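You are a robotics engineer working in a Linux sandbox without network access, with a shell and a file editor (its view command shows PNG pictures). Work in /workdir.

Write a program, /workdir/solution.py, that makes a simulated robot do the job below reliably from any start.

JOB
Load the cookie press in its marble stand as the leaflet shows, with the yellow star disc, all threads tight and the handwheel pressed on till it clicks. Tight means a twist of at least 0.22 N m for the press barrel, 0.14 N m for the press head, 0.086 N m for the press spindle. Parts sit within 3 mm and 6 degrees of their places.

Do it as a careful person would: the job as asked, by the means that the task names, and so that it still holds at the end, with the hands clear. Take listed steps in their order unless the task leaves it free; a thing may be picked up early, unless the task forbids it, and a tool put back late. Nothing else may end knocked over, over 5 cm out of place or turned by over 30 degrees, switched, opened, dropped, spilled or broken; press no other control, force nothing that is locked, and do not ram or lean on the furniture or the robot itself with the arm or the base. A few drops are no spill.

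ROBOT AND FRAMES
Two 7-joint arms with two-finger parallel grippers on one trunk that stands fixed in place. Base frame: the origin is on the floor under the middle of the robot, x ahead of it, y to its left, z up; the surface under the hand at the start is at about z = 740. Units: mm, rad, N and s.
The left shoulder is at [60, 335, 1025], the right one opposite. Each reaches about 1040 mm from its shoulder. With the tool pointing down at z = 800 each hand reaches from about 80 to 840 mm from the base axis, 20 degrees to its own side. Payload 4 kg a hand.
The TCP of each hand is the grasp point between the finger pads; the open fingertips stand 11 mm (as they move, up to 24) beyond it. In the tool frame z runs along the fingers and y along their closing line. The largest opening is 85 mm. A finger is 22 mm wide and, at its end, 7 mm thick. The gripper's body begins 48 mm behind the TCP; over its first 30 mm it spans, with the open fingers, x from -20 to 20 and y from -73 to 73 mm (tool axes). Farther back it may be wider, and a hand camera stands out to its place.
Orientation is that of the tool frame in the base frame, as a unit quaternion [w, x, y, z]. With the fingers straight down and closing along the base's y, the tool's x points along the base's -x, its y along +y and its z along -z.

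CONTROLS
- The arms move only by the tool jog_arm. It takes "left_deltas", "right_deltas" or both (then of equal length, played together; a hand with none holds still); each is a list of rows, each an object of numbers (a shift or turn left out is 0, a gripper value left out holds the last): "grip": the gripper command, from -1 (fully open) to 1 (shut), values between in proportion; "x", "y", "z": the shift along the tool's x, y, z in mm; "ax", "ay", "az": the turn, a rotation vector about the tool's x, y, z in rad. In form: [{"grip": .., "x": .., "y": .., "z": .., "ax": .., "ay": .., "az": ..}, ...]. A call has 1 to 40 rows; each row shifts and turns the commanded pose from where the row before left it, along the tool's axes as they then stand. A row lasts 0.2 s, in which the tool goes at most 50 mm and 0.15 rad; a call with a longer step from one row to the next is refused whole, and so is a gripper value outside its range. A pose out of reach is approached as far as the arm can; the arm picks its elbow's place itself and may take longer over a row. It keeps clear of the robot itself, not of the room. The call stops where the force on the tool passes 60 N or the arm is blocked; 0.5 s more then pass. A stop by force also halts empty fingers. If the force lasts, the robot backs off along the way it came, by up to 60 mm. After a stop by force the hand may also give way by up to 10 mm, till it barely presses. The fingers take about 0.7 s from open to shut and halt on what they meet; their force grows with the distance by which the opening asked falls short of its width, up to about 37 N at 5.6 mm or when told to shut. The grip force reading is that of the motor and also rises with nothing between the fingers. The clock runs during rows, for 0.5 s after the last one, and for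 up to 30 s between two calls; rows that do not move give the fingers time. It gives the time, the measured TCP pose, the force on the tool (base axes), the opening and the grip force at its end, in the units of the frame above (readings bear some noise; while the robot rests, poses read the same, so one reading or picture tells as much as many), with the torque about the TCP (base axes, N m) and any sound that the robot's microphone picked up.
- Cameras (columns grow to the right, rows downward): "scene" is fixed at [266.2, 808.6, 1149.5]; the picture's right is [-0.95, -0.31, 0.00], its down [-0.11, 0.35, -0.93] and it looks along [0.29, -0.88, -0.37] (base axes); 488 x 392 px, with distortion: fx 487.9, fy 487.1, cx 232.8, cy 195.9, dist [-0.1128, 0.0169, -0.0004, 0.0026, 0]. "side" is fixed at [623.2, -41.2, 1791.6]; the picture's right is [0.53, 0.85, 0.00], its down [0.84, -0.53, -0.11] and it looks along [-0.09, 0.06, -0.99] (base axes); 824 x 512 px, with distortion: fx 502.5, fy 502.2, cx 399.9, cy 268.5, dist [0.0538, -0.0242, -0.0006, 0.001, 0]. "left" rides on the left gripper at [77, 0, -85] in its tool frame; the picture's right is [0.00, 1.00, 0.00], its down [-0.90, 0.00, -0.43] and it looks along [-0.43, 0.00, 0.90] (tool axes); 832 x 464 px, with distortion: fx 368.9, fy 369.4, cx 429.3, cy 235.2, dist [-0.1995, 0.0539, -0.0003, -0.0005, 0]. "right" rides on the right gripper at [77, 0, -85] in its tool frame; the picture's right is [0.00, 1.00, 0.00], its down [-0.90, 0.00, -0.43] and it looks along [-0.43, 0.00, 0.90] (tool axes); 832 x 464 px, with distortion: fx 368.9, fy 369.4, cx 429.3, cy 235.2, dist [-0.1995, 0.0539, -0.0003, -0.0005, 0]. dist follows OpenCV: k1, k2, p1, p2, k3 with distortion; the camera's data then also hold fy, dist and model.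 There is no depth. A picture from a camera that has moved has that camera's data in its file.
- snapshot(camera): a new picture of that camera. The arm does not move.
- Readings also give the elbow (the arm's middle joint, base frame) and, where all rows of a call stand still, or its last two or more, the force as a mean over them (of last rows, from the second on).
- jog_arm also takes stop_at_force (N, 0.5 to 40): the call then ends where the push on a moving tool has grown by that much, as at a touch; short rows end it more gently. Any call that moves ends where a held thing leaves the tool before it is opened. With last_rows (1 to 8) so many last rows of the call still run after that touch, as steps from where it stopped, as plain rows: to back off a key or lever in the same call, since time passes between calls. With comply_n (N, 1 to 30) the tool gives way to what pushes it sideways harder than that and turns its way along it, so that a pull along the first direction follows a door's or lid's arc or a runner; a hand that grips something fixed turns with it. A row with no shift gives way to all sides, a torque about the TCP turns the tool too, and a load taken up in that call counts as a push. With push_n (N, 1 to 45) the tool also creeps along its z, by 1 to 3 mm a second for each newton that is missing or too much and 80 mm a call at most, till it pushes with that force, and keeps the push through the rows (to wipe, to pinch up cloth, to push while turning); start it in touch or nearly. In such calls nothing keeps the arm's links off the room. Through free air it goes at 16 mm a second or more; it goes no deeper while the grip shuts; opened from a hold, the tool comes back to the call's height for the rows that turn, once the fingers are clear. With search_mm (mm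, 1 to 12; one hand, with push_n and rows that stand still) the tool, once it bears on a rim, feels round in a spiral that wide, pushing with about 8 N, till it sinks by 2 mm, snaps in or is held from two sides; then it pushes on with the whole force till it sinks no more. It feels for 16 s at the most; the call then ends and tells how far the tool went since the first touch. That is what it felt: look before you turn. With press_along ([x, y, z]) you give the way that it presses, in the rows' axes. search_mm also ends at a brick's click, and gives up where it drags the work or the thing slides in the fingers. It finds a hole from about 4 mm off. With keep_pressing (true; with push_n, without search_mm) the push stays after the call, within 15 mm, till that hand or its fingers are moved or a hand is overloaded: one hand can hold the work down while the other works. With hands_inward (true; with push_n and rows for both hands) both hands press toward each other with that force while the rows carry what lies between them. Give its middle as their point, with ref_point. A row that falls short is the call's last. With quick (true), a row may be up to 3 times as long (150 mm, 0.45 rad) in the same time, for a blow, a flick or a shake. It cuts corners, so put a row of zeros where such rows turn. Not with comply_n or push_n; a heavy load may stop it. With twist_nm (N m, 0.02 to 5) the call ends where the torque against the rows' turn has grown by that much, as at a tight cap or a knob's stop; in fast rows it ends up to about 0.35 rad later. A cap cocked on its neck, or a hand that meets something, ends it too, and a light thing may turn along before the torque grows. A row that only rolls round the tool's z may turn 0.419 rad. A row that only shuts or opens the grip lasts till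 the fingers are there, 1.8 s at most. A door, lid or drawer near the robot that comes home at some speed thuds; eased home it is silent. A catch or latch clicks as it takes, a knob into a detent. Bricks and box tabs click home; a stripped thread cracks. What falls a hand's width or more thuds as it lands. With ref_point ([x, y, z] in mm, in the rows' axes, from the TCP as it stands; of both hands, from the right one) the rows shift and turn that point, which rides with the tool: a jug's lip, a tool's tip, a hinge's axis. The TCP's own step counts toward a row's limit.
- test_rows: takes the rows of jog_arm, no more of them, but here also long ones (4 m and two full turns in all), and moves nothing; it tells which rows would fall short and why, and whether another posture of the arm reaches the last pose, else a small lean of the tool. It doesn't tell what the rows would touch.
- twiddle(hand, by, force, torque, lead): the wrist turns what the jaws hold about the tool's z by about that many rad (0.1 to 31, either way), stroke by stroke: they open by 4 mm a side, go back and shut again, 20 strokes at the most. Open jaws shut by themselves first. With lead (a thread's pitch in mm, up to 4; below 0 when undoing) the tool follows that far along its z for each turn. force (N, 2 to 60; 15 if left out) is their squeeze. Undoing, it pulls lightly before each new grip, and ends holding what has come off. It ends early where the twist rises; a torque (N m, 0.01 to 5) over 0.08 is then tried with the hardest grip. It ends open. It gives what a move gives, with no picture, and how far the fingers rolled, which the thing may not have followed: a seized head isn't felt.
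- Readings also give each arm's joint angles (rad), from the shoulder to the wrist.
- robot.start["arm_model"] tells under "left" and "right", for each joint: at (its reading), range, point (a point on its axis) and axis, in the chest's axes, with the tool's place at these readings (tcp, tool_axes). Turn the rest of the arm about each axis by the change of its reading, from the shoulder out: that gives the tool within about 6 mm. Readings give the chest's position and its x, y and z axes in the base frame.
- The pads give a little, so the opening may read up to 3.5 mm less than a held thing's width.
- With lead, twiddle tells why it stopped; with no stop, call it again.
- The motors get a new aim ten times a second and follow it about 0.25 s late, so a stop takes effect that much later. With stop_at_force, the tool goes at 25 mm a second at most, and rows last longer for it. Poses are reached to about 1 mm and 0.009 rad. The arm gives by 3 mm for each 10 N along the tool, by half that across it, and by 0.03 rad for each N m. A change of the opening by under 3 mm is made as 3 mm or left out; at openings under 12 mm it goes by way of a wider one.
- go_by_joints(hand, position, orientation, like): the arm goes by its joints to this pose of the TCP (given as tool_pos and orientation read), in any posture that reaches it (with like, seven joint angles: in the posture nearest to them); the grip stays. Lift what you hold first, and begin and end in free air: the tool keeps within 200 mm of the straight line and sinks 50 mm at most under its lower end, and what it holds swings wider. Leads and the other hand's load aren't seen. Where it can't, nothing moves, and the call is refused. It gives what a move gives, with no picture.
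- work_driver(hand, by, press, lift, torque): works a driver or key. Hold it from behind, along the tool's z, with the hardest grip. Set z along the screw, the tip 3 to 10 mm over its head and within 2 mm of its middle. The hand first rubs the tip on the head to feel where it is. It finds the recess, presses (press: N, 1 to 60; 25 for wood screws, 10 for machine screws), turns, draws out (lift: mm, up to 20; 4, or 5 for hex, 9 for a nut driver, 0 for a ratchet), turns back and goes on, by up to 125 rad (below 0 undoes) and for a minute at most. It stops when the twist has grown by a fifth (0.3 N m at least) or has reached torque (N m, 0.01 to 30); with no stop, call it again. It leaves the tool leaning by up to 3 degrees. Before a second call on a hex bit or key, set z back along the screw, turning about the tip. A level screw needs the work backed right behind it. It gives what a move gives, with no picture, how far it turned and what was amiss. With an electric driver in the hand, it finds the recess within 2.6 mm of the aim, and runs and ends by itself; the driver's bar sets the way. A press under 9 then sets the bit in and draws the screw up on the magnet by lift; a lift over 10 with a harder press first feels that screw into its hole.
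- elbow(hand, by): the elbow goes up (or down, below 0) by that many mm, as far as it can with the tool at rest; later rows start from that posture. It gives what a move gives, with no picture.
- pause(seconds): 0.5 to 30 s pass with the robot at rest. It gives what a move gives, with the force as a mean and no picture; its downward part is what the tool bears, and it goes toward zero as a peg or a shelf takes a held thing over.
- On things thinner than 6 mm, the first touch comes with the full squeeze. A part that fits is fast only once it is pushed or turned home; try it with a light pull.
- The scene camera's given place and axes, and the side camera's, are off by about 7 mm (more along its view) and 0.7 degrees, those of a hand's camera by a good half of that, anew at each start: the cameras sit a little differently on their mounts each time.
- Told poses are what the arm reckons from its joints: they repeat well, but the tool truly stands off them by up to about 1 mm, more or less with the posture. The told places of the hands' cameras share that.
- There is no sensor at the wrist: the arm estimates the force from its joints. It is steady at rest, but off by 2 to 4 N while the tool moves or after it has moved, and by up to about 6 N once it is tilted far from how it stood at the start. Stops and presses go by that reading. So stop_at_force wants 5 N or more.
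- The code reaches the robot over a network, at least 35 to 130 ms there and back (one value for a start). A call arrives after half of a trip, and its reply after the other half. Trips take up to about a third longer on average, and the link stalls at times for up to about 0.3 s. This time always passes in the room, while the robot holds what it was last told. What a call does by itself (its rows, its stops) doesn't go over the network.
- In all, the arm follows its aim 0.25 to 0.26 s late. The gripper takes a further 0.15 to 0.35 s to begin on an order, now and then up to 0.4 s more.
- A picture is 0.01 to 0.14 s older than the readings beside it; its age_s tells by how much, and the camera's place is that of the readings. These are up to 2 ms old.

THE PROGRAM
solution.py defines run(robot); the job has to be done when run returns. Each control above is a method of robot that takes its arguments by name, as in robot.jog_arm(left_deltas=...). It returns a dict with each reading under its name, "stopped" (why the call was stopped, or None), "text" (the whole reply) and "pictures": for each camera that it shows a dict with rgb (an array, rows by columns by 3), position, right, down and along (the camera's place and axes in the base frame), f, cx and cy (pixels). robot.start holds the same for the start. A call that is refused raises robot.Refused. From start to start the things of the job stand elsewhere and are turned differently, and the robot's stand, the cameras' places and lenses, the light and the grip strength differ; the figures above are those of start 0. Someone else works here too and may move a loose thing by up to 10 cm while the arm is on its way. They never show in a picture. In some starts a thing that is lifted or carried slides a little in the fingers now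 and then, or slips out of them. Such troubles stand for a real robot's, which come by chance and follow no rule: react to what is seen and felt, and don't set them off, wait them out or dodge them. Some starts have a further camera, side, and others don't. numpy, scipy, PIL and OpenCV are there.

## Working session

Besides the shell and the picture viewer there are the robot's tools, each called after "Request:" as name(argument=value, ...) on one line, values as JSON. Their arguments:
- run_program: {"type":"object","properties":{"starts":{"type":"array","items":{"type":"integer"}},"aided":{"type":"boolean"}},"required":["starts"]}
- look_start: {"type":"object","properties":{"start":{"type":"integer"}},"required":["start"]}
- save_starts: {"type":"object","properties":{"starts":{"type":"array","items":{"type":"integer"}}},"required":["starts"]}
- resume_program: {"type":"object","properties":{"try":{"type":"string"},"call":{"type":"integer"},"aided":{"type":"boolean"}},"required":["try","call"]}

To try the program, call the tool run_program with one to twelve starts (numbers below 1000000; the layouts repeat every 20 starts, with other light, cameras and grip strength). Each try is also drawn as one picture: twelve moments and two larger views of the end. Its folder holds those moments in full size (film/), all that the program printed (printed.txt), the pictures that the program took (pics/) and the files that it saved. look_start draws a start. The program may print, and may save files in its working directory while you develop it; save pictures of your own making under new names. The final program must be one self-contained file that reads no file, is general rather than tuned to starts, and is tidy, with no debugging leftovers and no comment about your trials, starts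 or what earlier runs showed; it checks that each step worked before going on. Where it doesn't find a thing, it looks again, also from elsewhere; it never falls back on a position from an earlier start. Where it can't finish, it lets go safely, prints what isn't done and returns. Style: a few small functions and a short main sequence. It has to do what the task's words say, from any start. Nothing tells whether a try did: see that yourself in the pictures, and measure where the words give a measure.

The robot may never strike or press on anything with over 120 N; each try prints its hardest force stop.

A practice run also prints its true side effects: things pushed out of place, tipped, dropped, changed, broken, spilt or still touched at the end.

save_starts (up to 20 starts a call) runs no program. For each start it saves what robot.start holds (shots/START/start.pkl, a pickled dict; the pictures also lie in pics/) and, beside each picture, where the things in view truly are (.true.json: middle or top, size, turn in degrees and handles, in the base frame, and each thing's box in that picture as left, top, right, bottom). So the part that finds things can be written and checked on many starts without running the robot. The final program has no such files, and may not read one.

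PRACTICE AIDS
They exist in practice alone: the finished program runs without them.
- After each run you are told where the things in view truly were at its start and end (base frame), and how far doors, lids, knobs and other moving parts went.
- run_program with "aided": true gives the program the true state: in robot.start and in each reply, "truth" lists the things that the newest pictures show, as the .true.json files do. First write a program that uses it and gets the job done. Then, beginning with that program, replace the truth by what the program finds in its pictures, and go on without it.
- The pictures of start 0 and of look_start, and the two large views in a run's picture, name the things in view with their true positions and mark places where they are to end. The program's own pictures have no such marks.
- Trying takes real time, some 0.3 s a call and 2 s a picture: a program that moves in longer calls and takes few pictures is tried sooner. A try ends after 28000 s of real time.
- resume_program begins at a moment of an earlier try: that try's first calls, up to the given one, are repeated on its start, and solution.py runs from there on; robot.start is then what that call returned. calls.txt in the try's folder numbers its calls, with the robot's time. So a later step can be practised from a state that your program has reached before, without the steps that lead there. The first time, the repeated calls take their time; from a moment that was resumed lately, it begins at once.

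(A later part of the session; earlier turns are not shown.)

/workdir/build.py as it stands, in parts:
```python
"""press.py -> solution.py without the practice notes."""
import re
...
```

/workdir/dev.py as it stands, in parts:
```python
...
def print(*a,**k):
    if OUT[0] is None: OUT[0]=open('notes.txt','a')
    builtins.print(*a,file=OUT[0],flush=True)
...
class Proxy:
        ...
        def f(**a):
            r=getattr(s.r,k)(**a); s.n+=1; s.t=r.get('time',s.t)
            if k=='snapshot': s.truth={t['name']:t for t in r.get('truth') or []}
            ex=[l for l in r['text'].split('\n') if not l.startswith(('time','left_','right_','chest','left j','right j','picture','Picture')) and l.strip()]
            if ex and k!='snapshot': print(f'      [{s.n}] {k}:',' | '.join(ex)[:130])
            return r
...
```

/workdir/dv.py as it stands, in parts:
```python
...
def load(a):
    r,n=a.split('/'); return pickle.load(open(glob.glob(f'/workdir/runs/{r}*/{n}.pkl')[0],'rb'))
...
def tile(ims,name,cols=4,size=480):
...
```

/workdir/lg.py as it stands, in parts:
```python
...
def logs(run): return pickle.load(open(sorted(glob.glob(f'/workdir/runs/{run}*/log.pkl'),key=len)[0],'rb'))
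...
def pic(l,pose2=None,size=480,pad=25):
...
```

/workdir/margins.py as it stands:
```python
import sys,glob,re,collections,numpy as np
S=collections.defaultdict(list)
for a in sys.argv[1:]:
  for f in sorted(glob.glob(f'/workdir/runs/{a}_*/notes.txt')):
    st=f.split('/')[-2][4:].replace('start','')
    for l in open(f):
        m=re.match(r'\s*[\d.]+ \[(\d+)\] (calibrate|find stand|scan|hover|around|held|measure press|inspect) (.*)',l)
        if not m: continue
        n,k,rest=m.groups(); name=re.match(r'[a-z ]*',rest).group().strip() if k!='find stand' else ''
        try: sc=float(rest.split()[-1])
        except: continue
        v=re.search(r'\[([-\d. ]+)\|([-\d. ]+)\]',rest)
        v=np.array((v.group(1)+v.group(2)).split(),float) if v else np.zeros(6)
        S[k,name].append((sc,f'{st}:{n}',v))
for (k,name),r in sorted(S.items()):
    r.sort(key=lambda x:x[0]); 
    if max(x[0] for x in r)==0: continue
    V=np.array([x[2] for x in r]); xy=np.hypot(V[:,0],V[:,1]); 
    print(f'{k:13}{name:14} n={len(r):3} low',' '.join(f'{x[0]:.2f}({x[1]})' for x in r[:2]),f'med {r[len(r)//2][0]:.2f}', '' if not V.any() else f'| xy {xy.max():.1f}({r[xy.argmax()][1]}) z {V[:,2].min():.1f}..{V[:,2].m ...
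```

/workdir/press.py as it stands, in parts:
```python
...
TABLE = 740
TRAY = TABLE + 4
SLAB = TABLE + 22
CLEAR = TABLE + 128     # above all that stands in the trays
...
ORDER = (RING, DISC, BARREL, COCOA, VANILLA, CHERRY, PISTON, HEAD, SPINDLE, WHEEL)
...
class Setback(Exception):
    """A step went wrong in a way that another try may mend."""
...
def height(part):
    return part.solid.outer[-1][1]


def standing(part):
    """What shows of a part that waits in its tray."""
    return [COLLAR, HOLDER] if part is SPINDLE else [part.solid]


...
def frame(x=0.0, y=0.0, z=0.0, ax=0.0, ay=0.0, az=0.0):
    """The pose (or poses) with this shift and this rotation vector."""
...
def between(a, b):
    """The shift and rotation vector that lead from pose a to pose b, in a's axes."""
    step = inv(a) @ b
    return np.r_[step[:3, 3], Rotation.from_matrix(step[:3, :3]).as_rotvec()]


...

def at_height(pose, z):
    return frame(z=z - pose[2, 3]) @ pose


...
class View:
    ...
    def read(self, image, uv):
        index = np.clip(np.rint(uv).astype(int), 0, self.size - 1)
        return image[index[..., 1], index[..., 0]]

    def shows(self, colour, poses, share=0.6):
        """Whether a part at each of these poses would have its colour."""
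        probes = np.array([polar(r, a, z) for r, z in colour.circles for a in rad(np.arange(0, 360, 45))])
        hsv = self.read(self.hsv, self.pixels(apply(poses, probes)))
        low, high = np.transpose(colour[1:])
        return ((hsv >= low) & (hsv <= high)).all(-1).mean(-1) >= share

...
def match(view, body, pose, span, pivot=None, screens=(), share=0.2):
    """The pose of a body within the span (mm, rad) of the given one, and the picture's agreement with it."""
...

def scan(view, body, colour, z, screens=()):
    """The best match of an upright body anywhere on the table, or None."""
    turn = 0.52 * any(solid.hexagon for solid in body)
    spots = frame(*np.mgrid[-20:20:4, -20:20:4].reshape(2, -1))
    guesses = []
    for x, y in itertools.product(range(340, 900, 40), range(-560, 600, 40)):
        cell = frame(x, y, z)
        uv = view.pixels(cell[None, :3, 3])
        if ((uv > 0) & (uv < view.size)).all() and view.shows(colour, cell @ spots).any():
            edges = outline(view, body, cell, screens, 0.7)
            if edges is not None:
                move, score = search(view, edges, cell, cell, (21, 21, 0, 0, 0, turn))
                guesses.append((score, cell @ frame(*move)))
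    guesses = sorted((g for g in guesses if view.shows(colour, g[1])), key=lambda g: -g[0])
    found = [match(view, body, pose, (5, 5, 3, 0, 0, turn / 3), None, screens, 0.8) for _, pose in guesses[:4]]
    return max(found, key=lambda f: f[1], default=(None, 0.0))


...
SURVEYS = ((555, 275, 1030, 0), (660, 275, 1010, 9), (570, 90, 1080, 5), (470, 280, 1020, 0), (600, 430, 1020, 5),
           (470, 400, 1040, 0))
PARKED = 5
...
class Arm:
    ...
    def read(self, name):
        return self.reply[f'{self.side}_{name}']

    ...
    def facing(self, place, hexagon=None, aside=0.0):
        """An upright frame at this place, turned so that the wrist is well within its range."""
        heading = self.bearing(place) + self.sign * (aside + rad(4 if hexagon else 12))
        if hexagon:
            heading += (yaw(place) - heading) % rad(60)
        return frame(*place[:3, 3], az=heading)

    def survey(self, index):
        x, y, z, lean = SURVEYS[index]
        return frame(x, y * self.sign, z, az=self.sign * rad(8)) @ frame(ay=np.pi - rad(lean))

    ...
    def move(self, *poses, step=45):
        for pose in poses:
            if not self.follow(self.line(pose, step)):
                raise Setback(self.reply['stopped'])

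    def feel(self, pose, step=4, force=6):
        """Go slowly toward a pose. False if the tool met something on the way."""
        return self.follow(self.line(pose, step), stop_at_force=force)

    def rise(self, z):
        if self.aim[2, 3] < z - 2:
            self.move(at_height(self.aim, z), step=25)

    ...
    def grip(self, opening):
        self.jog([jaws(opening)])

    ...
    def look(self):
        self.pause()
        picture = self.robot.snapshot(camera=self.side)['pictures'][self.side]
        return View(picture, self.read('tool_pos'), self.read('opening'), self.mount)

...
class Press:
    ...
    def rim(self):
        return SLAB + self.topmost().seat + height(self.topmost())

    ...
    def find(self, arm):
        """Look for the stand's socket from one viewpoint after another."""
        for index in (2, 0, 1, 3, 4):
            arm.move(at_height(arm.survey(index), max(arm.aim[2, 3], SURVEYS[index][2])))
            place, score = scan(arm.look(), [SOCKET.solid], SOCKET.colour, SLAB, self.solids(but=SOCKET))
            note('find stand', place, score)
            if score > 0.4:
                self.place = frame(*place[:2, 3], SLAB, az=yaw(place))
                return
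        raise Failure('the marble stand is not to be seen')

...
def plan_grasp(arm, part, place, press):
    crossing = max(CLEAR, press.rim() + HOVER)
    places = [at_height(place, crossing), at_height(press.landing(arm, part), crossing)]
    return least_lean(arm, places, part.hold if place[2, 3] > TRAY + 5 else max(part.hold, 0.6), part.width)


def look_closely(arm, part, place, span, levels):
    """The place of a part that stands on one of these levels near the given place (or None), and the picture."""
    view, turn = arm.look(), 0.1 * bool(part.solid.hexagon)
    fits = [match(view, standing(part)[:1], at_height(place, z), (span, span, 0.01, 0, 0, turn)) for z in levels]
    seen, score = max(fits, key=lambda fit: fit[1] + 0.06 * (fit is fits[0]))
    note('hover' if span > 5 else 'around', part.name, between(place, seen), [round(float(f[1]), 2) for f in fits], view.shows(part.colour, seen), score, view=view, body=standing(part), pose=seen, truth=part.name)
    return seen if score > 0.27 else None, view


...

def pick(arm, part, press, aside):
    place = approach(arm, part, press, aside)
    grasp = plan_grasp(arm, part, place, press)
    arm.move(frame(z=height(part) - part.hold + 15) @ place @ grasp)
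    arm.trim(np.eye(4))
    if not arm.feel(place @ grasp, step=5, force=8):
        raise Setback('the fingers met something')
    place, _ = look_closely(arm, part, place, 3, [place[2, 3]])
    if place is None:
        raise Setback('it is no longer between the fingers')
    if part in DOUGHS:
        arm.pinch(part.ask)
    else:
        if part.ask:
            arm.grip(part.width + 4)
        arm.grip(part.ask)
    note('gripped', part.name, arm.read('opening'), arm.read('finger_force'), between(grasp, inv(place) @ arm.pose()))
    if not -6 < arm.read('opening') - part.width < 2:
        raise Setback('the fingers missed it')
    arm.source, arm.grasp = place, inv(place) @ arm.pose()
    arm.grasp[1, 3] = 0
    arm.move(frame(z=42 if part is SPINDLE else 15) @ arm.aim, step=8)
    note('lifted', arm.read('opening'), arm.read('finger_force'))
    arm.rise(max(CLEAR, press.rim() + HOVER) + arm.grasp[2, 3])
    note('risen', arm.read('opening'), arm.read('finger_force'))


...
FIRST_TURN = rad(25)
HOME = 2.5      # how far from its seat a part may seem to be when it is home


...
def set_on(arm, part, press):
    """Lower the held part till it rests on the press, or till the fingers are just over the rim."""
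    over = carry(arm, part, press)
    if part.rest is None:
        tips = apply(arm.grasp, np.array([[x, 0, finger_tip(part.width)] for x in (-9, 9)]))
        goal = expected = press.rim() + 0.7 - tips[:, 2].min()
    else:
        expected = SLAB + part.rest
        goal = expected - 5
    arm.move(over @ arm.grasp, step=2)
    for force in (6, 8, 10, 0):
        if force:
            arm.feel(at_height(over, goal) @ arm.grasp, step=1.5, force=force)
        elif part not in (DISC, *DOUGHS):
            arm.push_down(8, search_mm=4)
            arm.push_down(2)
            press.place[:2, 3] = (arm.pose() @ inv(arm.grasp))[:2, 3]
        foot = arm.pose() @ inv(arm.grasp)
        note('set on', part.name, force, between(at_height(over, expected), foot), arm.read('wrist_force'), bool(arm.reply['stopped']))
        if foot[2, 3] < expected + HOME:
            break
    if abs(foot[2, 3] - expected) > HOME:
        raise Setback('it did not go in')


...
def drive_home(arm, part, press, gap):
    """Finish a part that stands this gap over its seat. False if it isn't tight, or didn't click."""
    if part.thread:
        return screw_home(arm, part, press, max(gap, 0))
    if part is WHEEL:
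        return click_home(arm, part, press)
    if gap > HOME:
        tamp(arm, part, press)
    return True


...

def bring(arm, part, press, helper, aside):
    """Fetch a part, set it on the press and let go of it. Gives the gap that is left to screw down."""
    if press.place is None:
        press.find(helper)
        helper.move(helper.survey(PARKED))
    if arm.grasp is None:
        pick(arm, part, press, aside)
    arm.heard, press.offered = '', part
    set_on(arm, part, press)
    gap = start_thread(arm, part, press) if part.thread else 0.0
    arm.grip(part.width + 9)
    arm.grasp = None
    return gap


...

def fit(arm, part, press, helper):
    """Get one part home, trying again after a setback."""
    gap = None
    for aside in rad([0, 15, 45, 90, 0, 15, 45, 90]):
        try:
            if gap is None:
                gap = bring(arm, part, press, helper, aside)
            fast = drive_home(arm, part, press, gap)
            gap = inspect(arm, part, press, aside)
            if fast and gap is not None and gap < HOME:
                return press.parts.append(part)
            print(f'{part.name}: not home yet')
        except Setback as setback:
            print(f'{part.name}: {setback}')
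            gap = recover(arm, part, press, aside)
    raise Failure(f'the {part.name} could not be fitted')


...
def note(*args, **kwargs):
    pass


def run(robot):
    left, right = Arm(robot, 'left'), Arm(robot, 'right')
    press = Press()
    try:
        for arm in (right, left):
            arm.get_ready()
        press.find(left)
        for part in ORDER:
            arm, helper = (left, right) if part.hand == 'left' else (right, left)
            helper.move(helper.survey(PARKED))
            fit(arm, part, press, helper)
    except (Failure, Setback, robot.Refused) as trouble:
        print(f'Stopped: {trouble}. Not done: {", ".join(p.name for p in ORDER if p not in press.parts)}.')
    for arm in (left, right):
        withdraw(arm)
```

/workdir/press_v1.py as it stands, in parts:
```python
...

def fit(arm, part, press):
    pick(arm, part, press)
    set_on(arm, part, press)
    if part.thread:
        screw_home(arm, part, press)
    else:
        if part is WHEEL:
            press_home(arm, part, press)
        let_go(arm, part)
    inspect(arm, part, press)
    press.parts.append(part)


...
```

```bash
cd /workdir; for s in 114 116; do grep -A1 -E "(scan|hover|around|gripped) spindle" runs/026_start$s/notes.txt | grep -v '^--' | cut -c1-150; echo; done; python3 - <<'E'
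import lg,dv
ims=[]
for s in (114,116,119):
    for l in lg.logs(f'026_start{s}'):
        if l['tag'] in('hover spindle','around spindle'): ims.append(lg.pic(l,pad=60))
dv.tile(ims,'lg',cols=4,size=360)
E
```

```text
 512.7 [345] scan spindle 0 (759.9 323.9 744.5 yaw 0.0) 0.48
         TRUE [759.0, 324.0] [744.0, 838.0] yaw -103.0 tilt 0 stand ([614.0, -16.0], 164.0) est None
 516.5 [348] scan spindle 1 (759.7 323.9 745.2 yaw -0.0) 0.48
         TRUE [759.0, 324.0] [744.0, 838.0] yaw -103.0 tilt 0 stand ([614.0, -16.0], 164.0) est None
 520.6 [351] scan spindle 2 (421.9 409.3 743.7 yaw 0.0) 0.35
         TRUE [759.0, 324.0] [744.0, 838.0] yaw -103.0 tilt 0 stand ([614.0, -16.0], 164.0) est None
 524.9 [354] scan spindle 3 (387.7 488.3 745.1 yaw -0.0) 0.36
         TRUE [759.0, 324.0] [744.0, 838.0] yaw -103.0 tilt 0 stand ([614.0, -16.0], 164.0) est None
 529.8 [357] scan spindle 4 (577.5 409.4 743.7 yaw -0.0) 0.28
         TRUE [759.0, 324.0] [744.0, 838.0] yaw -103.0 tilt 0 stand ([614.0, -16.0], 164.0) est None
 533.8 [360] scan spindle 5 (388.3 528.8 745.1 yaw -0.0) 0.38
         TRUE [759.0, 324.0] [744.0, 838.0] yaw -103.0 tilt 0 stand ([614.0, -16.0], 164.0) est None
 542.0 [365] hover spindle [-14.08 12.76 -0.00 | -0.00 0.00 0.00] [0.28, 0.23, 0.32] False 0.28
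         TRUE [759.0, 324.0] [744.0, 838.0] yaw -103.0 tilt 0 stand ([614.0, -16.0], 164.0) est [369.3 528.7 744. ]
 547.5 [369] scan spindle 0 (760.2 324.0 744.1 yaw 0.0) 0.47
         TRUE [759.0, 324.0] [744.0, 838.0] yaw -103.0 tilt 0 stand ([614.0, -16.0], 164.0) est None
 554.1 [374] hover spindle [0.88 -0.15 0.00 | 0.00 0.00 -0.00] [0.52, 0.14, 0.47] True 0.52
         TRUE [759.0, 324.0] [744.0, 838.0] yaw -103.0 tilt 0 stand ([614.0, -16.0], 164.0) est [761.1 324.1 744. ]
 558.4 [378] around spindle [-0.00 -0.11 0.00 | -0.00 -0.00 -0.00] [0.34] True 0.34
         TRUE [759.0, 324.0] [744.0, 838.0] yaw -103.0 tilt 0 stand ([614.0, -16.0], 164.0) est [761.1 324.  744. ]
 560.0 [379] gripped spindle 23.60 46.50 [0.07 -0.47 0.58 | 0.12 0.24 0.14]
 561.8 [380] lifted 23.60 45.50

 556.6 [402] scan spindle 0 (743.4 331.3 745.1 yaw 0.0) 0.46
         TRUE [745.0, 331.0] [744.0, 838.0] yaw -97.0 tilt 0 stand ([687.0, -22.0], -93.0) est None
 560.2 [405] scan spindle 1 (745.0 331.5 743.7 yaw 0.0) 0.39
         TRUE [745.0, 331.0] [744.0, 838.0] yaw -97.0 tilt 0 stand ([687.0, -22.0], -93.0) est None
 563.8 [408] scan spindle 2 (419.0 417.8 743.0 yaw -0.0) 0.39
         TRUE [745.0, 331.0] [744.0, 838.0] yaw -97.0 tilt 0 stand ([687.0, -22.0], -93.0) est None
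 568.0 [411] scan spindle 3 (385.6 488.3 746.9 yaw -0.0) 0.43
         TRUE [745.0, 331.0] [744.0, 838.0] yaw -97.0 tilt 0 stand ([687.0, -22.0], -93.0) est None
 574.5 [416] hover spindle [-12.80 10.84 -0.00 | 0.00 0.00 0.00] [0.3, 0.23, 0.27] False 0.30
         TRUE [745.0, 331.0] [744.0, 838.0] yaw -97.0 tilt 0 stand ([687.0, -22.0], -93.0) est [368.8 489.2 744. ]
 578.6 [420] scan spindle 4 (745.4 331.9 743.2 yaw 0.0) 0.48
         TRUE [745.0, 331.0] [744.0, 838.0] yaw -97.0 tilt 0 stand ([687.0, -22.0], -93.0) est None
 583.9 [425] hover spindle [0.00 -0.67 -0.00 | 0.00 0.00 0.00] [0.53, 0.21, 0.48] True 0.53
         TRUE [745.0, 331.0] [744.0, 838.0] yaw -97.0 tilt 0 stand ([687.0, -22.0], -93.0) est [745.5 331.2 744. ]
 588.1 [429] around spindle [0.50 -0.05 0.00 | -0.00 0.00 -0.00] [0.43] True 0.43
         TRUE [745.0, 331.0] [744.0, 838.0] yaw -97.0 tilt 0 stand ([687.0, -22.0], -93.0) est [746.  331.3 744. ]
 589.6 [430] gripped spindle 23.70 41.90 [0.51 0.30 -0.36 | 0.00 -0.05 -0.00]
 591.3 [431] lifted 23.70 41.60
```

View /workdir/tmp/lg.png

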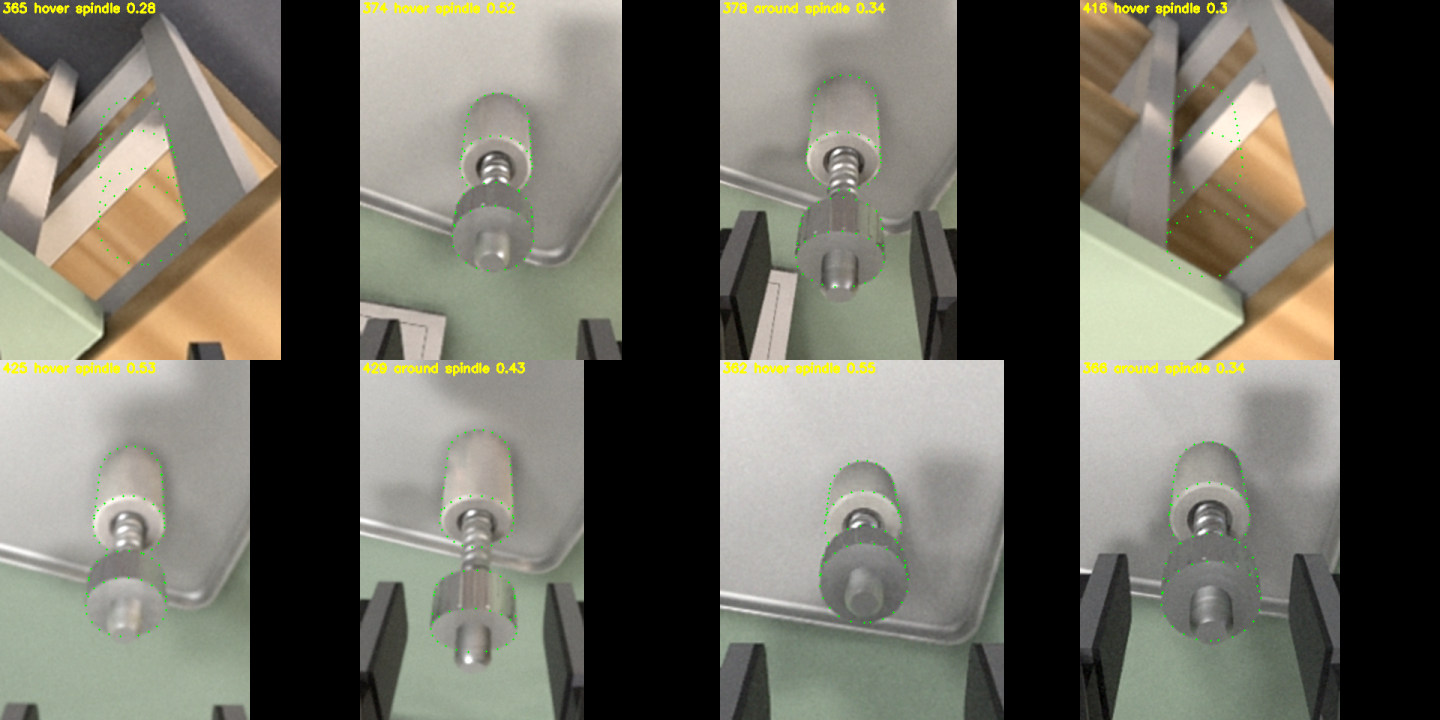

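```bash
cd /workdir; python3 margins.py 022 | grep -E "^(hover|around) +(spindle|piston|barrel)"; cat > t_moved.py <<'E'
import lg,glob,numpy as np,sys,pickle,dev
for d in sorted(sum([glob.glob(f'runs/{a}_*') for a in sys.argv[1:]],[])):
    try: L=pickle.load(open(d+'/log.pkl','rb'))
    except Exception: continue
    first={}; 
    known={}
    for l in L:
        for n,t in l['truth'].items():
            first.setdefault(n,np.array(t['centre'])); known[n]=np.array(t['centre'])
        if l['tag'].startswith('around'):
            n=l['tag'][7:]; n=dev.TRUE.get(n,n)
            if n in known and np.linalg.norm(known[n]-first[n])>8:
                near=sorted((round(float(np.linalg.norm((v-known[n])[:2]))),k) for k,v in known.items() if k!=n and 'tray' not in k)[:2]
                print(d[5:],n,'moved',(known[n]-first[n]),'near',near)
E
python3 t_moved.py 018 019 020 021 022 024 026
```

```text
around       barrel         n= 12 low 0.58(15:94) 0.60(19:85) med 0.74 | xy 0.4(15:94) z -0.0..-0.0 tilt 0.0
around       piston         n=  9 low 0.50(6:267) 0.51(12:239) med 0.60 | xy 0.6(18:241) z 0.0..0.0 tilt 0.0
around       spindle        n=  9 low 0.32(5:348) 0.36(6:395) med 0.45 | xy 0.4(5:348) z 0.0..0.0 tilt 0.0
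hover        barrel         n= 12 low 0.62(19:81) 0.63(15:90) med 0.68 | xy 1.6(15:90) z 0.0..0.0 tilt 0.0
hover        piston         n=  9 low 0.67(6:263) 0.69(16:275) med 0.76 | xy 1.0(18:237) z -0.0..-0.0 tilt 0.0
hover        spindle        n=  9 low 0.51(11:329) 0.51(18:331) med 0.52 | xy 1.4(16:398) z 0.0..0.0 tilt 0.0
018_start13 press handwheel moved [ 19. -82.   0.] near [(35, 'chocolate door'), (60, 'fence wafer')]
021_start3 vanilla dough moved [ 8. 91.  0.] near [(38, 'biscuit chimney'), (73, 'cherry dough')]
021_start9 press spindle moved [ -62. -365.  144.] near [(0, 'marble stand'), (0, 'nose ring')]
021_start9 press spindle moved [ -62. -365.  144.] near [(0, 'marble stand'), (0, 'nose ring')]
021_start9 press spindle moved [ -62. -365.  144.] near [(0, 'marble stand'), (0, 'nose ring')]
021_start9 press spindle moved [ -62. -365.  144.] near [(0, 'marble stand'), (0, 'nose ring')]
021_start9 press spindle moved [ -62. -365.  144.] near [(0, 'marble stand'), (0, 'nose ring')]
021_start9 press spindle moved [ -62. -365.  144.] near [(0, 'marble stand'), (0, 'nose ring')]
021_start9 press spindle moved [ -62. -365.  144.] near [(0, 'marble stand'), (0, 'nose ring')]
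021_start9 press spindle moved [ -62. -365.  144.] near [(0, 'marble stand'), (0, 'nose ring')]
021_start9 press spindle moved [ -62. -365.  144.] near [(0, 'marble stand'), (0, 'nose ring')]
022_start5 cherry dough moved [-53. -52.   0.] near [(87, 'flower disc'), (130, 'diamond disc')]
024_start1 press handwheel moved [ 37. -70.   0.] near [(259, 'cocoa dough'), (259, 'marble stand')]
026_start109 press head moved [-63. -51.   0.] near [(50, 'chocolate door'), (113, 'press handwheel')]
026_start114 cherry dough moved [-67.  17.   0.] near [(60, 'flower disc'), (164, 'cocoa dough')]
026_start117 cherry dough moved [-63. -13.   0.] near [(67, 'flower disc'), (153, 'diamond disc')]
026_start119 cocoa dough moved [-86.  32.   0.] near [(58, 'flower disc'), (91, 'cherry dough')]
```

```bash
cd /workdir; cp press.py press_v5.py; python3 - <<'E'
s=open('press.py').read()
def rep(a,b):
    global s
    assert s.count(a)==1,(a,s.count(a))
    s=s.replace(a,b)
i=s.index('def look_closely'); j=s.index('def pick(')
s=s[:i]+'''def sightings(arm, part, press):
    """Places where a part seems to stand, from one viewpoint after another. A faint match waits for a better one."""
    found = []
    for index in 2 * list(range(len(SURVEYS))):
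        arm.rise(max(CLEAR, press.rim()) + 40)
        arm.move(arm.survey(index))
        view = arm.look()
        found.append(scan(view, standing(part), part.colour, part.lies, away_from=press.place))
        note('scan', part.name, index, *found[-1], view=view if found[-1][1] < 0.5 else None, truth=found[-1][1] < 0.5 and part.name)
        place, score = max(found, key=lambda sighting: sighting[1])
        if score > max(0.61 - 0.06 * len(found), 0.33):
            yield at_height(place, part.lies)
            found = []


def look_closely(arm, part, place, span, levels):
    """The place of a part that stands on one of these levels near the given place, its score, and the picture."""
    view, turn = arm.look(), 0.1 * bool(part.solid.hexagon)
    fits = [match(view, standing(part)[:1], at_height(place, z), (span, span, 0.01, 0, 0, turn)) for z in levels]
    seen, score = max(fits, key=lambda fit: fit[1] + 0.06 * (fit is fits[0]))
    note('hover' if span > 5 else 'around', part.name, between(place, seen), [round(float(f[1]), 2) for f in fits], view.shows(part.colour, seen), score, view=view, body=standing(part), pose=seen, truth=part.name)
    return seen, score, view


def approach(arm, part, press, aside):
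    """Find a part and bring the open hand over it. Gives its place."""
    for place in sightings(arm, part, press):
        place = arm.facing(place, part.solid.hexagon, aside)
        hover = frame(z=height(part) - part.hold + 30) @ place @ plan_grasp(arm, part, place, press)
        arm.grip(part.width + 14)
        arm.move(at_height(hover, max(hover[2, 3], CLEAR + 25)))
        if arm.feel(hover, step=5, force=8):
            place, score, view = look_closely(arm, part, place, 14, (part.lies, *{TABLE, TRAY, SLAB} - {part.lies}))
            if score > 0.37 and view.shows(part.colour, place):
                return place
    raise Setback('it is not to be seen')


'''+s[j:]
rep('''    place, _ = look_closely(arm, part, place, 3, [place[2, 3]])
    if place is None:
''','''    place, score, _ = look_closely(arm, part, place, 3, [place[2, 3]])
    if score < 0.23:
''')
rep('''def scan(view, body, colour, z, screens=()):
    """The best match of an upright body anywhere on the table, or None."""''','''def scan(view, body, colour, z, screens=(), away_from=np.eye(4)):
    """The best match of an upright body anywhere on the table (or None), and the picture's agreement with it."""''')
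rep('''    guesses = sorted((g for g in guesses if view.shows(colour, g[1])), key=lambda g: -g[0])
''','''    guesses = [g for g in guesses if view.shows(colour, g[1]) and distance(g[1], away_from) > 45]
    guesses.sort(key=lambda g: -g[0])
''')
rep('''def at_height(pose, z):''','''def distance(a, b):
    """How far apart two poses are, as seen from above."""
    return norm((a - b)[:2, 3])


def at_height(pose, z):''')
rep('''def bring(arm, part, press, helper, aside):''','''def bring(arm, part, press, aside):''')
rep('''        press.find(helper)
        helper.move(helper.survey(PARKED))
''','''        press.find(arm)
''')
rep("def fit(arm, part, press, helper):","def fit(arm, part, press):")
rep("bring(arm, part, press, helper, aside)","bring(arm, part, press, aside)")
rep('''        press.find(left)
        for part in ORDER:
            arm, helper = (left, right) if part.hand == 'left' else (right, left)
            helper.move(helper.survey(PARKED))
            fit(arm, part, press, helper)
''','''        for part in ORDER:
            arm, other = (left, right) if part.hand == 'left' else (right, left)
            other.move(other.survey(PARKED))
            fit(arm, part, press)
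''')
rep('''HOME = 2.5      # how far from its seat a part may seem to be when it is home
''','''FELT, SEEN = 2.5, 4     # how far from its level a part that has got there may seem to be, by touch and by sight
''')
rep("if foot[2, 3] < expected + HOME:","if foot[2, 3] < expected + FELT:")
rep("if abs(foot[2, 3] - expected) > HOME:","if abs(foot[2, 3] - expected) > FELT:")
rep("    if gap > HOME:","    if gap > SEEN:")
rep("gap < HOME:","gap < SEEN:")
rep('''        """Look for the stand's socket from one viewpoint after another."""
        for index in (2, 0, 1, 3, 4):
            arm.move(at_height(arm.survey(index), max(arm.aim[2, 3], SURVEYS[index][2])))
''','''        """Look for the stand's socket from one viewpoint after another."""
        for index in (2, 0, 1, 3, 4):
            arm.rise(1080)
            arm.move(at_height(arm.survey(index), 1080))
''')
open('press.py','w').write(s)
E
cat > exp.py <<'E'
"""Experiment: wrong belief about the stand, forced tamp, and a stop while holding."""
import numpy as np, press as P
def main(robot):
    carry0, inspect0, done = P.carry, P.inspect, set()
    def carry(arm, part, press):
        if part in (P.RING, P.BARREL, P.VANILLA, P.SPINDLE, P.WHEEL) and part.name not in done:
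            done.add(part.name)
            d = {'nose ring':(-50,40),'barrel':(12,5),'vanilla dough':(-30,-70),'spindle':(-60,20),'handwheel':(-9,-9)}[part.name]
            press.place = P.frame(*d) @ press.place
        return carry0(arm, part, press)
    def inspect(arm, part, press, aside):
        g = inspect0(arm, part, press, aside)
        if part in (P.DISC, P.CHERRY, P.PISTON) and 'i'+part.name not in done:
            done.add('i'+part.name); return 10.0
        return g
    P.carry, P.inspect = carry, inspect
    P.run(robot)
E
cat > solution.py <<'E'
import sys; sys.path.insert(0,'/workdir')
import dev, exp
def run(robot): dev.run(robot, exp.main)
E
```

```text
(no output)
```

Request:
run_program(starts=[120,127], aided=true)

```text
start 120: the program ran to its end; ended at 854 s after 558 calls; force stops 0; side effects: none; picture: runs/027_start120/film.png
truly, at the start (base frame, mm): marble stand middle [572.0, -15.0, 756.0], turned 98.0 degrees; nose ring middle [522.0, 188.0, 756.0], turned -77.0 degrees; star disc middle [508.0, -283.0, 758.0], turned -81.0 degrees; cocoa dough middle [632.0, -264.0, 757.0], turned -81.0 degrees; vanilla dough middle [644.0, -343.0, 757.0], turned -81.0 degrees; cherry dough middle [619.0, -185.0, 757.0], turned -81.0 degrees; press piston middle [595.0, 205.0, 762.0], turned -77.0 degrees; press barrel middle [668.0, 222.0, 801.0], turned -77.0 degrees; press head middle [558.0, 274.0, 757.0], turned -77.0 degrees; press spindle middle [637.0, 354.0, 791.0], turned -77.0 degrees; press handwheel middle [484.0, 328.0, 758.0], turned -77.0 degrees; flower disc middle [496.0, -204.0, 758.0], turned -81.0 degrees; dough tray middle [582.0, -271.0, 748.0], turned -81.0 degrees; diamond disc middle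 [521.0, -362.0, 758.0], turned -81.0 degrees; press tray middle [579.0, 274.0, 762.0], turned -77.0 degrees; leaflet middle [861.0, -129.0, 873.0], turned -90.0 degrees
truly, at the end (base frame, mm): marble stand middle [572.0, -15.0, 756.0], turned 98.0 degrees; nose ring middle [572.0, -15.0, 774.0], turned -84.0 degrees; star disc middle [572.0, -15.0, 772.0], turned -58.0 degrees; cocoa dough middle [573.0, -14.0, 787.0], turned -69.0 degrees; vanilla dough middle [572.0, -16.0, 813.0], turned -50.0 degrees; cherry dough middle [573.0, -15.0, 839.0], turned -20.0 degrees; press piston middle [572.0, -15.0, 870.0], turned -100.0 degrees; press barrel middle [572.0, -15.0, 831.0], turned -89.0 degrees; press head middle [572.0, -15.0, 892.0], turned -80.0 degrees; press spindle middle [572.0, -15.0, 935.0], turned -115.0 degrees; press handwheel middle [572.0, -15.0, 986.0], turned -107.0 degrees; diamond disc middle [521.0, -362.0, 758.0], turned -81.0 degrees; dough tray middle [582.0, -271.0, 748.0], turned -81.0 degrees; press tray middle [579.0, 274.0, 762.0], turned -77.0 degrees; flower disc middle [496.0, -204.0, 758.0], turned -81.0 degrees
  40.5 [34] nose ring: the press is not where it was ([522.0, 26.0, 815.0], 'tilt', 0)
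 102.6 [86] star disc: not home yet ([572.0, -15.0, 772.0], 'tilt', 0)
 314.6 [217] vanilla dough: the press is not where it was ([543.0, -85.0, 935.0], 'tilt', 0)
 372.5 [263] cherry dough: it is not in the fingers ([626.0, -189.0, 757.0], 'tilt', 0)
 412.5 [288] cherry dough: not home yet ([626.0, -189.0, 757.0], 'tilt', 0)
 497.9 [354] piston: not home yet ([571.0, -15.0, 870.0], 'tilt', 0)
 653.9 [449] spindle: the press is not where it was ([512.0, 5.0, 984.0], 'tilt', 0)
 794.9 [525] handwheel: the press is not where it was ([563.0, -23.0, 1029.0], 'tilt', 0)

start 127: the program ran to its end; ended at 1008 s after 710 calls; force stops 0; side effects: none; picture: runs/027_start127/film.png
truly, at the start (base frame, mm): marble stand middle [742.0, -2.0, 756.0], turned -167.0 degrees; nose ring middle [584.0, 213.0, 756.0], turned -96.0 degrees; star disc middle [569.0, -290.0, 758.0], turned -86.0 degrees; cocoa dough middle [694.0, -282.0, 757.0], turned -86.0 degrees; vanilla dough middle [699.0, -362.0, 757.0], turned -86.0 degrees; cherry dough middle [689.0, -202.0, 757.0], turned -86.0 degrees; press piston middle [658.0, 204.0, 762.0], turned -96.0 degrees; press barrel middle [733.0, 196.0, 801.0], turned -96.0 degrees; press head middle [647.0, 281.0, 757.0], turned -96.0 degrees; press spindle middle [748.0, 330.0, 791.0], turned -96.0 degrees; press handwheel middle [595.0, 357.0, 758.0], turned -96.0 degrees; flower disc middle [564.0, -210.0, 758.0], turned -86.0 degrees; press tray middle [666.0, 274.0, 762.0], turned -96.0 degrees; diamond disc middle [575.0, -370.0, 758.0], turned -86.0 degrees; dough tray middle [644.0, -285.0, 748.0], turned -86.0 degrees
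truly, at the end (base frame, mm): marble stand middle [742.0, -2.0, 756.0], turned -167.0 degrees; nose ring middle [742.0, -2.0, 774.0], turned -109.0 degrees; star disc middle [742.0, -2.0, 772.0], turned -63.0 degrees; cocoa dough middle [742.0, -3.0, 787.0], turned -64.0 degrees; vanilla dough middle [742.0, -3.0, 813.0], turned -54.0 degrees; cherry dough middle [743.0, -3.0, 839.0], turned -72.0 degrees; press piston middle [742.0, -3.0, 870.0], turned -117.0 degrees; press barrel middle [742.0, -2.0, 831.0], turned -98.0 degrees; press head middle [742.0, -2.0, 892.0], turned -97.0 degrees; press spindle middle [742.0, -2.0, 935.0], turned -136.0 degrees; press handwheel middle [742.0, -2.0, 986.0], turned -120.0 degrees; diamond disc middle [575.0, -370.0, 758.0], turned -86.0 degrees; flower disc middle [564.0, -210.0, 758.0], turned -86.0 degrees; dough tray middle [644.0, -285.0, 748.0], turned -86.0 degrees; press tray middle [666.0, 274.0, 762.0], turned -96.0 degrees
  42.5 [34] nose ring: the press is not where it was ([693.0, 37.0, 814.0], 'tilt', 1)
 109.0 [87] star disc: not home yet ([742.0, -2.0, 772.0], 'tilt', 0)
 341.5 [255] vanilla dough: it is no longer between the fingers ([638.0, -285.0, 757.0], 'tilt', 0)
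 385.6 [283] vanilla dough: the press is not where it was ([711.0, -72.0, 934.0], 'tilt', 0)
 467.8 [343] cherry dough: not home yet ([743.0, -3.0, 839.0], 'tilt', 0)
 531.3 [388] piston: not home yet ([742.0, -1.0, 870.0], 'tilt', 0)
 718.3 [520] spindle: the press is not where it was ([681.0, 17.0, 983.0], 'tilt', 0)
 943.1 [676] handwheel: the press is not where it was ([734.0, -10.0, 1027.0], 'tilt', 0)
```

```bash
cd /workdir; awk '/hover cherry/{f=1} f{print} /set on cherry/{if(f)exit}' runs/027_start120/notes.txt | grep -v -E "^ +\[" | cut -c1-170 | head -40; echo; grep -E "measure press nose|set on barrel|find stand" runs/027_start1*/notes.txt | cut -c14-170; echo; grep -h -B6 -A3 "not in the fingers" runs/0{18,19,20,21,22,24,26}_*/notes.txt | grep -v TRUE | cut -c1-150 | head -50
```

```text
 356.5 [249] hover cherry dough [0.57 0.29 0.00 | -0.00 0.00 -0.00] [0.73, 0.55, 0.63] True 0.73
         TRUE [619.0, -185.0] [744.0, 770.0] yaw -81.0 tilt 0 stand ([572.0, -15.0], 98.0) est [ 620.1 -185.3  744. ]
 360.5 [253] around cherry dough [-0.18 -0.16 -0.00 | 0.00 -0.00 0.00] [0.64] True 0.64
         TRUE [619.0, -185.0] [744.0, 770.0] yaw -81.0 tilt 0 stand ([572.0, -15.0], 98.0) est [ 619.9 -185.4  744. ]
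 363.7 [255] pinch 32.20 33.20 1.20
 363.7 [255] gripped cherry dough 33.20 1.20 [-0.13 0.44 0.13 | -0.35 0.11 0.22]
 364.6 [256] lifted 33.20 1.40
 366.6 [257] risen 32.80 0.10
 370.3 [261] held cherry dough [-1.56 0.10 -0.00 | 0.00 0.00 0.00] [0.14, 0.15, 0.14] 0.14
         TRUE [626.0, -189.0] [744.0, 770.0] yaw -75.0 tilt 0 stand ([572.0, -15.0], 98.0) est [572.1 -15.6 922. ]
!!!  370.3 [261] cherry dough: it is not in the fingers
!!!   lies ([626.0, -189.0, 757.0], 'tilt', 0)
 377.4 [269] inspect cherry dough False 0
         TRUE [626.0, -189.0] [744.0, 770.0] yaw -75.0 tilt 0 stand ([572.0, -15.0], 98.0) est None
 383.0 [272] peer cherry dough False 0
         TRUE [626.0, -189.0] [744.0, 770.0] yaw -75.0 tilt 0 stand ([572.0, -15.0], 98.0) est [572.7 -15.1 826. ]
 401.1 [282] inspect cherry dough False 0
         TRUE [626.0, -189.0] [744.0, 770.0] yaw -75.0 tilt 0 stand ([572.0, -15.0], 98.0) est None
 406.3 [285] peer cherry dough False 0
         TRUE [626.0, -189.0] [744.0, 770.0] yaw -75.0 tilt 0 stand ([572.0, -15.0], 98.0) est [572.7 -15.1 826. ]
!!!  410.4 [286] cherry dough: not home yet
!!!   lies ([626.0, -189.0, 757.0], 'tilt', 0)
 415.6 [291] scan cherry dough 0 (626.6 -189.9 744.6 yaw -0.0) 0.79
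 423.1 [296] hover cherry dough [0.01 0.19 0.00 | 0.00 0.00 -0.00] [0.78, 0.53, 0.66] True 0.78
         TRUE [626.0, -189.0] [744.0, 770.0] yaw -75.0 tilt 0 stand ([572.0, -15.0], 98.0) est [ 626.7 -189.8  744. ]
 427.0 [300] around cherry dough [-0.03 0.00 0.00 | 0.00 0.00 -0.00] [0.72] True 0.72
         TRUE [626.0, -189.0] [744.0, 770.0] yaw -75.0 tilt 0 stand ([572.0, -15.0], 98.0) est [ 626.7 -189.8  744. ]
 429.9 [302] pinch 32.20 32.80 1.70
 429.9 [302] gripped cherry dough 32.80 1.70 [0.25 0.17 -1.07 | 0.04 0.11 -0.06]
 430.9 [303] lifted 32.80 1.70
 432.9 [304] risen 32.80 1.60
 436.9 [308] held cherry dough [0.38 -0.05 0.00 | -0.00 0.00 0.00] [0.72, 0.72, 0.73] 0.72
         TRUE [573.0, -14.0] [922.0, 948.0] yaw -13.0 tilt 0 stand ([572.0, -15.0], 98.0) est [573.8 -14.9 922. ]
 436.9 [308] measure press barrel [0.23 -0.05 -0.09 | 0.05 -0.05 0.00] 0.77
 439.6 [311] held cherry dough [-0.01 -0.01 0.00 | -0.00 0.00 0.00] [0.75, 0.75, 0.76] 0.75
         TRUE [573.0, -14.0] [897.0, 923.0] yaw -13.0 tilt 0 stand ([572.0, -15.0], 98.0) est [573.6 -14.7 896.4]
 439.6 [311] measure press barrel [-0.05 0.21 -0.09 | 0.01 -0.09 0.00] 0.75
 443.8 [313] set on cherry dough 6 [0.34 -0.14 -0.15 | 0.10 0.23 -0.24] [-1.1, -0.3, 2.5] False

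t120/notes.txt:  14.4 [13] find stand (572.6 -13.2 761.1 yaw 8.5) 0.83
t120/notes.txt:  46.6 [39] find stand (572.7 -13.2 760.9 yaw 8.5) 0.83
t120/notes.txt:  91.4 [74] measure press nose ring [0.74 -0.83 0.13 | 0.03 -0.05 0.36] 0.77
t120/notes.txt:  94.1 [77] measure press nose ring [-0.06 0.34 0.04 | -0.03 0.03 -0.15] 0.72
t120/notes.txt: 147.4 [118] measure press nose ring [-8.22 -1.81 0.14 | 0.02 0.02 -0.41] 0.54
t120/notes.txt: 150.1 [121] measure press nose ring [-4.73 -0.14 0.15 | -0.03 0.00 0.54] 0.80
t120/notes.txt: 154.4 [123] set on barrel 6 [-0.13 -0.50 0.28 | 0.12 -0.04 -0.27] [1.7, 0.0, 1.0] True
t120/notes.txt: 320.3 [222] find stand (573.3 -15.0 760.5 yaw 5.0) 0.87
t120/notes.txt: 658.8 [454] find stand (572.4 -13.4 761.2 yaw 7.1) 0.88
t120/notes.txt: 799.9 [530] find stand (572.5 -13.2 761.2 yaw 7.1) 0.87
t127/notes.txt:  13.7 [13] find stand (743.4 -2.7 760.9 yaw -17.0) 0.83
t127/notes.txt:  49.7 [39] find stand (742.9 -2.5 761.5 yaw 41.8) 0.52
t127/notes.txt:  97.9 [75] measure press nose ring [0.01 -0.23 0.28 | -0.04 -0.01 -0.03] 0.54
t127/notes.txt: 100.6 [78] measure press nose ring [0.17 0.08 0.20 | -0.03 0.03 -0.16] 0.41
t127/notes.txt: 148.5 [119] measure press nose ring [-6.26 4.40 0.13 | -0.01 -0.00 0.56] 0.41
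t127/notes.txt: 151.3 [122] measure press nose ring [-5.74 0.13 0.33 | -0.05 0.01 -0.46] 0.81
t127/notes.txt: 155.6 [124] set on barrel 6 [0.04 0.26 -0.10 | 0.33 0.08 0.09] [-0.2, -1.6, 0.1] True
t127/notes.txt: 391.8 [288] find stand (743.2 -2.9 760.4 yaw -2.4) 0.61
t127/notes.txt: 723.6 [525] find stand (743.2 -2.7 761.1 yaw -13.9) 0.76
t127/notes.txt: 948.4 [681] find stand (743.3 -2.6 761.2 yaw -13.6) 0.76

  27.8 [25] gripped nose ring 52.70 46.60 [-0.69 -0.33 -0.45 | -0.35 0.09 0.03]
  28.7 [26] lifted 52.70 46.20
  30.3 [27] risen 52.70 46.50
  34.3 [31] held nose ring [-2.55 0.95 -11.76 | 0.00 -2.83 -0.75] [-0.02, 0.06, 0.22] 0.22
!!!   34.3 [31] nose ring: it is not in the fingers
!!!   lies ([597.0, -57.0, 774.0], 'tilt', 0)
  45.8 [39] inspect nose ring [-1.22 0.07 -0.44 | 0.02 -0.10 -0.83] True 0.62
```

```bash
cd /workdir; python3 - <<'E'
import glob,re,numpy as np
R=[]
for f in sorted(glob.glob('runs/02[24678]_*/notes.txt')):
    L=[l for l in open(f) if re.match(r'\s*[\d.]+ \[\d+\] (pinch|gripped|lifted|risen)',l)]
    for i,l in enumerate(L):
        if 'gripped' in l and 'dough' in l and i+2<len(L) and 'risen' in L[i+2]:
            g=l.split(); R.append((float(g[6]),float(L[i+1].split()[4]),float(L[i+2].split()[4]),float(g[5]),float(L[i+2].split()[3]),L[i-1].split()[3],f[5:17]))
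R.sort()
print(len(R)); 
for r in R[:8]+R[-4:]: print(r)
A=np.array([r[:5] for r in R]); print(np.percentile(A,[0,10,50,90,100],axis=0))
print([r for r in R if r[2]<0.7])
import collections; print(collections.Counter(r[5] for r in R))
E
grep -h "!!!.*\(left the tool\|not in the fingers\)" -A1 runs/0{18,19,20,21,22,24,26,27}_*/notes.txt | grep -v '^--' | cut -c1-110
```

```text
86
(1.1, 1.2, 2.0, 32.5, 32.5, '32.20', '026_start112')
(1.2, 0.6, 0.3, 32.5, 32.5, '32.20', '026_start110')
(1.2, 1.3, 1.1, 33.3, 33.3, '32.20', '027_start127')
(1.2, 1.4, 0.1, 33.2, 32.8, '32.20', '027_start120')
(1.2, 1.6, 1.4, 32.7, 32.7, '32.20', '026_start114')
(1.2, 1.8, 1.8, 33.1, 33.1, '32.20', '026_start114')
(1.3, 1.5, 1.9, 33.2, 32.9, '32.20', '026_start108')
(1.3, 1.9, 1.5, 33.3, 33.3, '32.20', '022_start16/')
(3.1, 2.8, 2.8, 32.0, 32.0, '32.20', '024_start14/')
(3.2, 2.7, 3.0, 31.9, 31.9, '32.20', '026_start118')
(3.2, 3.3, 3.3, 31.6, 31.6, '32.20', '026_start118')
(3.4, 2.7, 3.1, 32.0, 32.0, '32.20', '022_start17/')
[[ 1.1   0.6   0.1  31.6  31.6 ]
 [ 1.4   1.15  1.3  32.   32.  ]
 [ 1.9   1.8   1.9  32.8  32.8 ]
 [ 2.85  2.75  2.75 33.2  33.2 ]
 [ 3.4   3.3   3.6  33.3  33.3 ]]
[(1.2, 0.6, 0.3, 32.5, 32.5, '32.20', '026_start110'), (1.2, 1.4, 0.1, 33.2, 32.8, '32.20', '027_start120')]
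Counter({'32.20': 86})
!!!   37.6 [29] nose ring: stopped in row 2 (left hand): the held thing left the tool; the commanded pose is n
  47.0 [35] scan nose ring 0 (574.8 -25.6 747.3 yaw 9.5) 0.44
!!!   34.3 [31] nose ring: it is not in the fingers
!!!   lies ([597.0, -57.0, 774.0], 'tilt', 0)
!!!  410.8 [287] head: stopped in row 7 (left hand): the held thing left the tool; the commanded pose is now t
!!!   lies ([657.0, 287.0, 757.0], 'tilt', 0)
!!!  415.8 [297] head: stopped in row 2 (left hand): the held thing left the tool; the commanded pose is now t
!!!   lies ([614.0, 370.0, 757.0], 'tilt', 0)
!!!  398.1 [283] head: stopped in row 2 (left hand): the held thing left the tool; the commanded pose is now t
!!!   lies ([552.0, 321.0, 757.0], 'tilt', 0)
!!!  370.3 [261] cherry dough: it is not in the fingers
!!!   lies ([626.0, -189.0, 757.0], 'tilt', 0)
```

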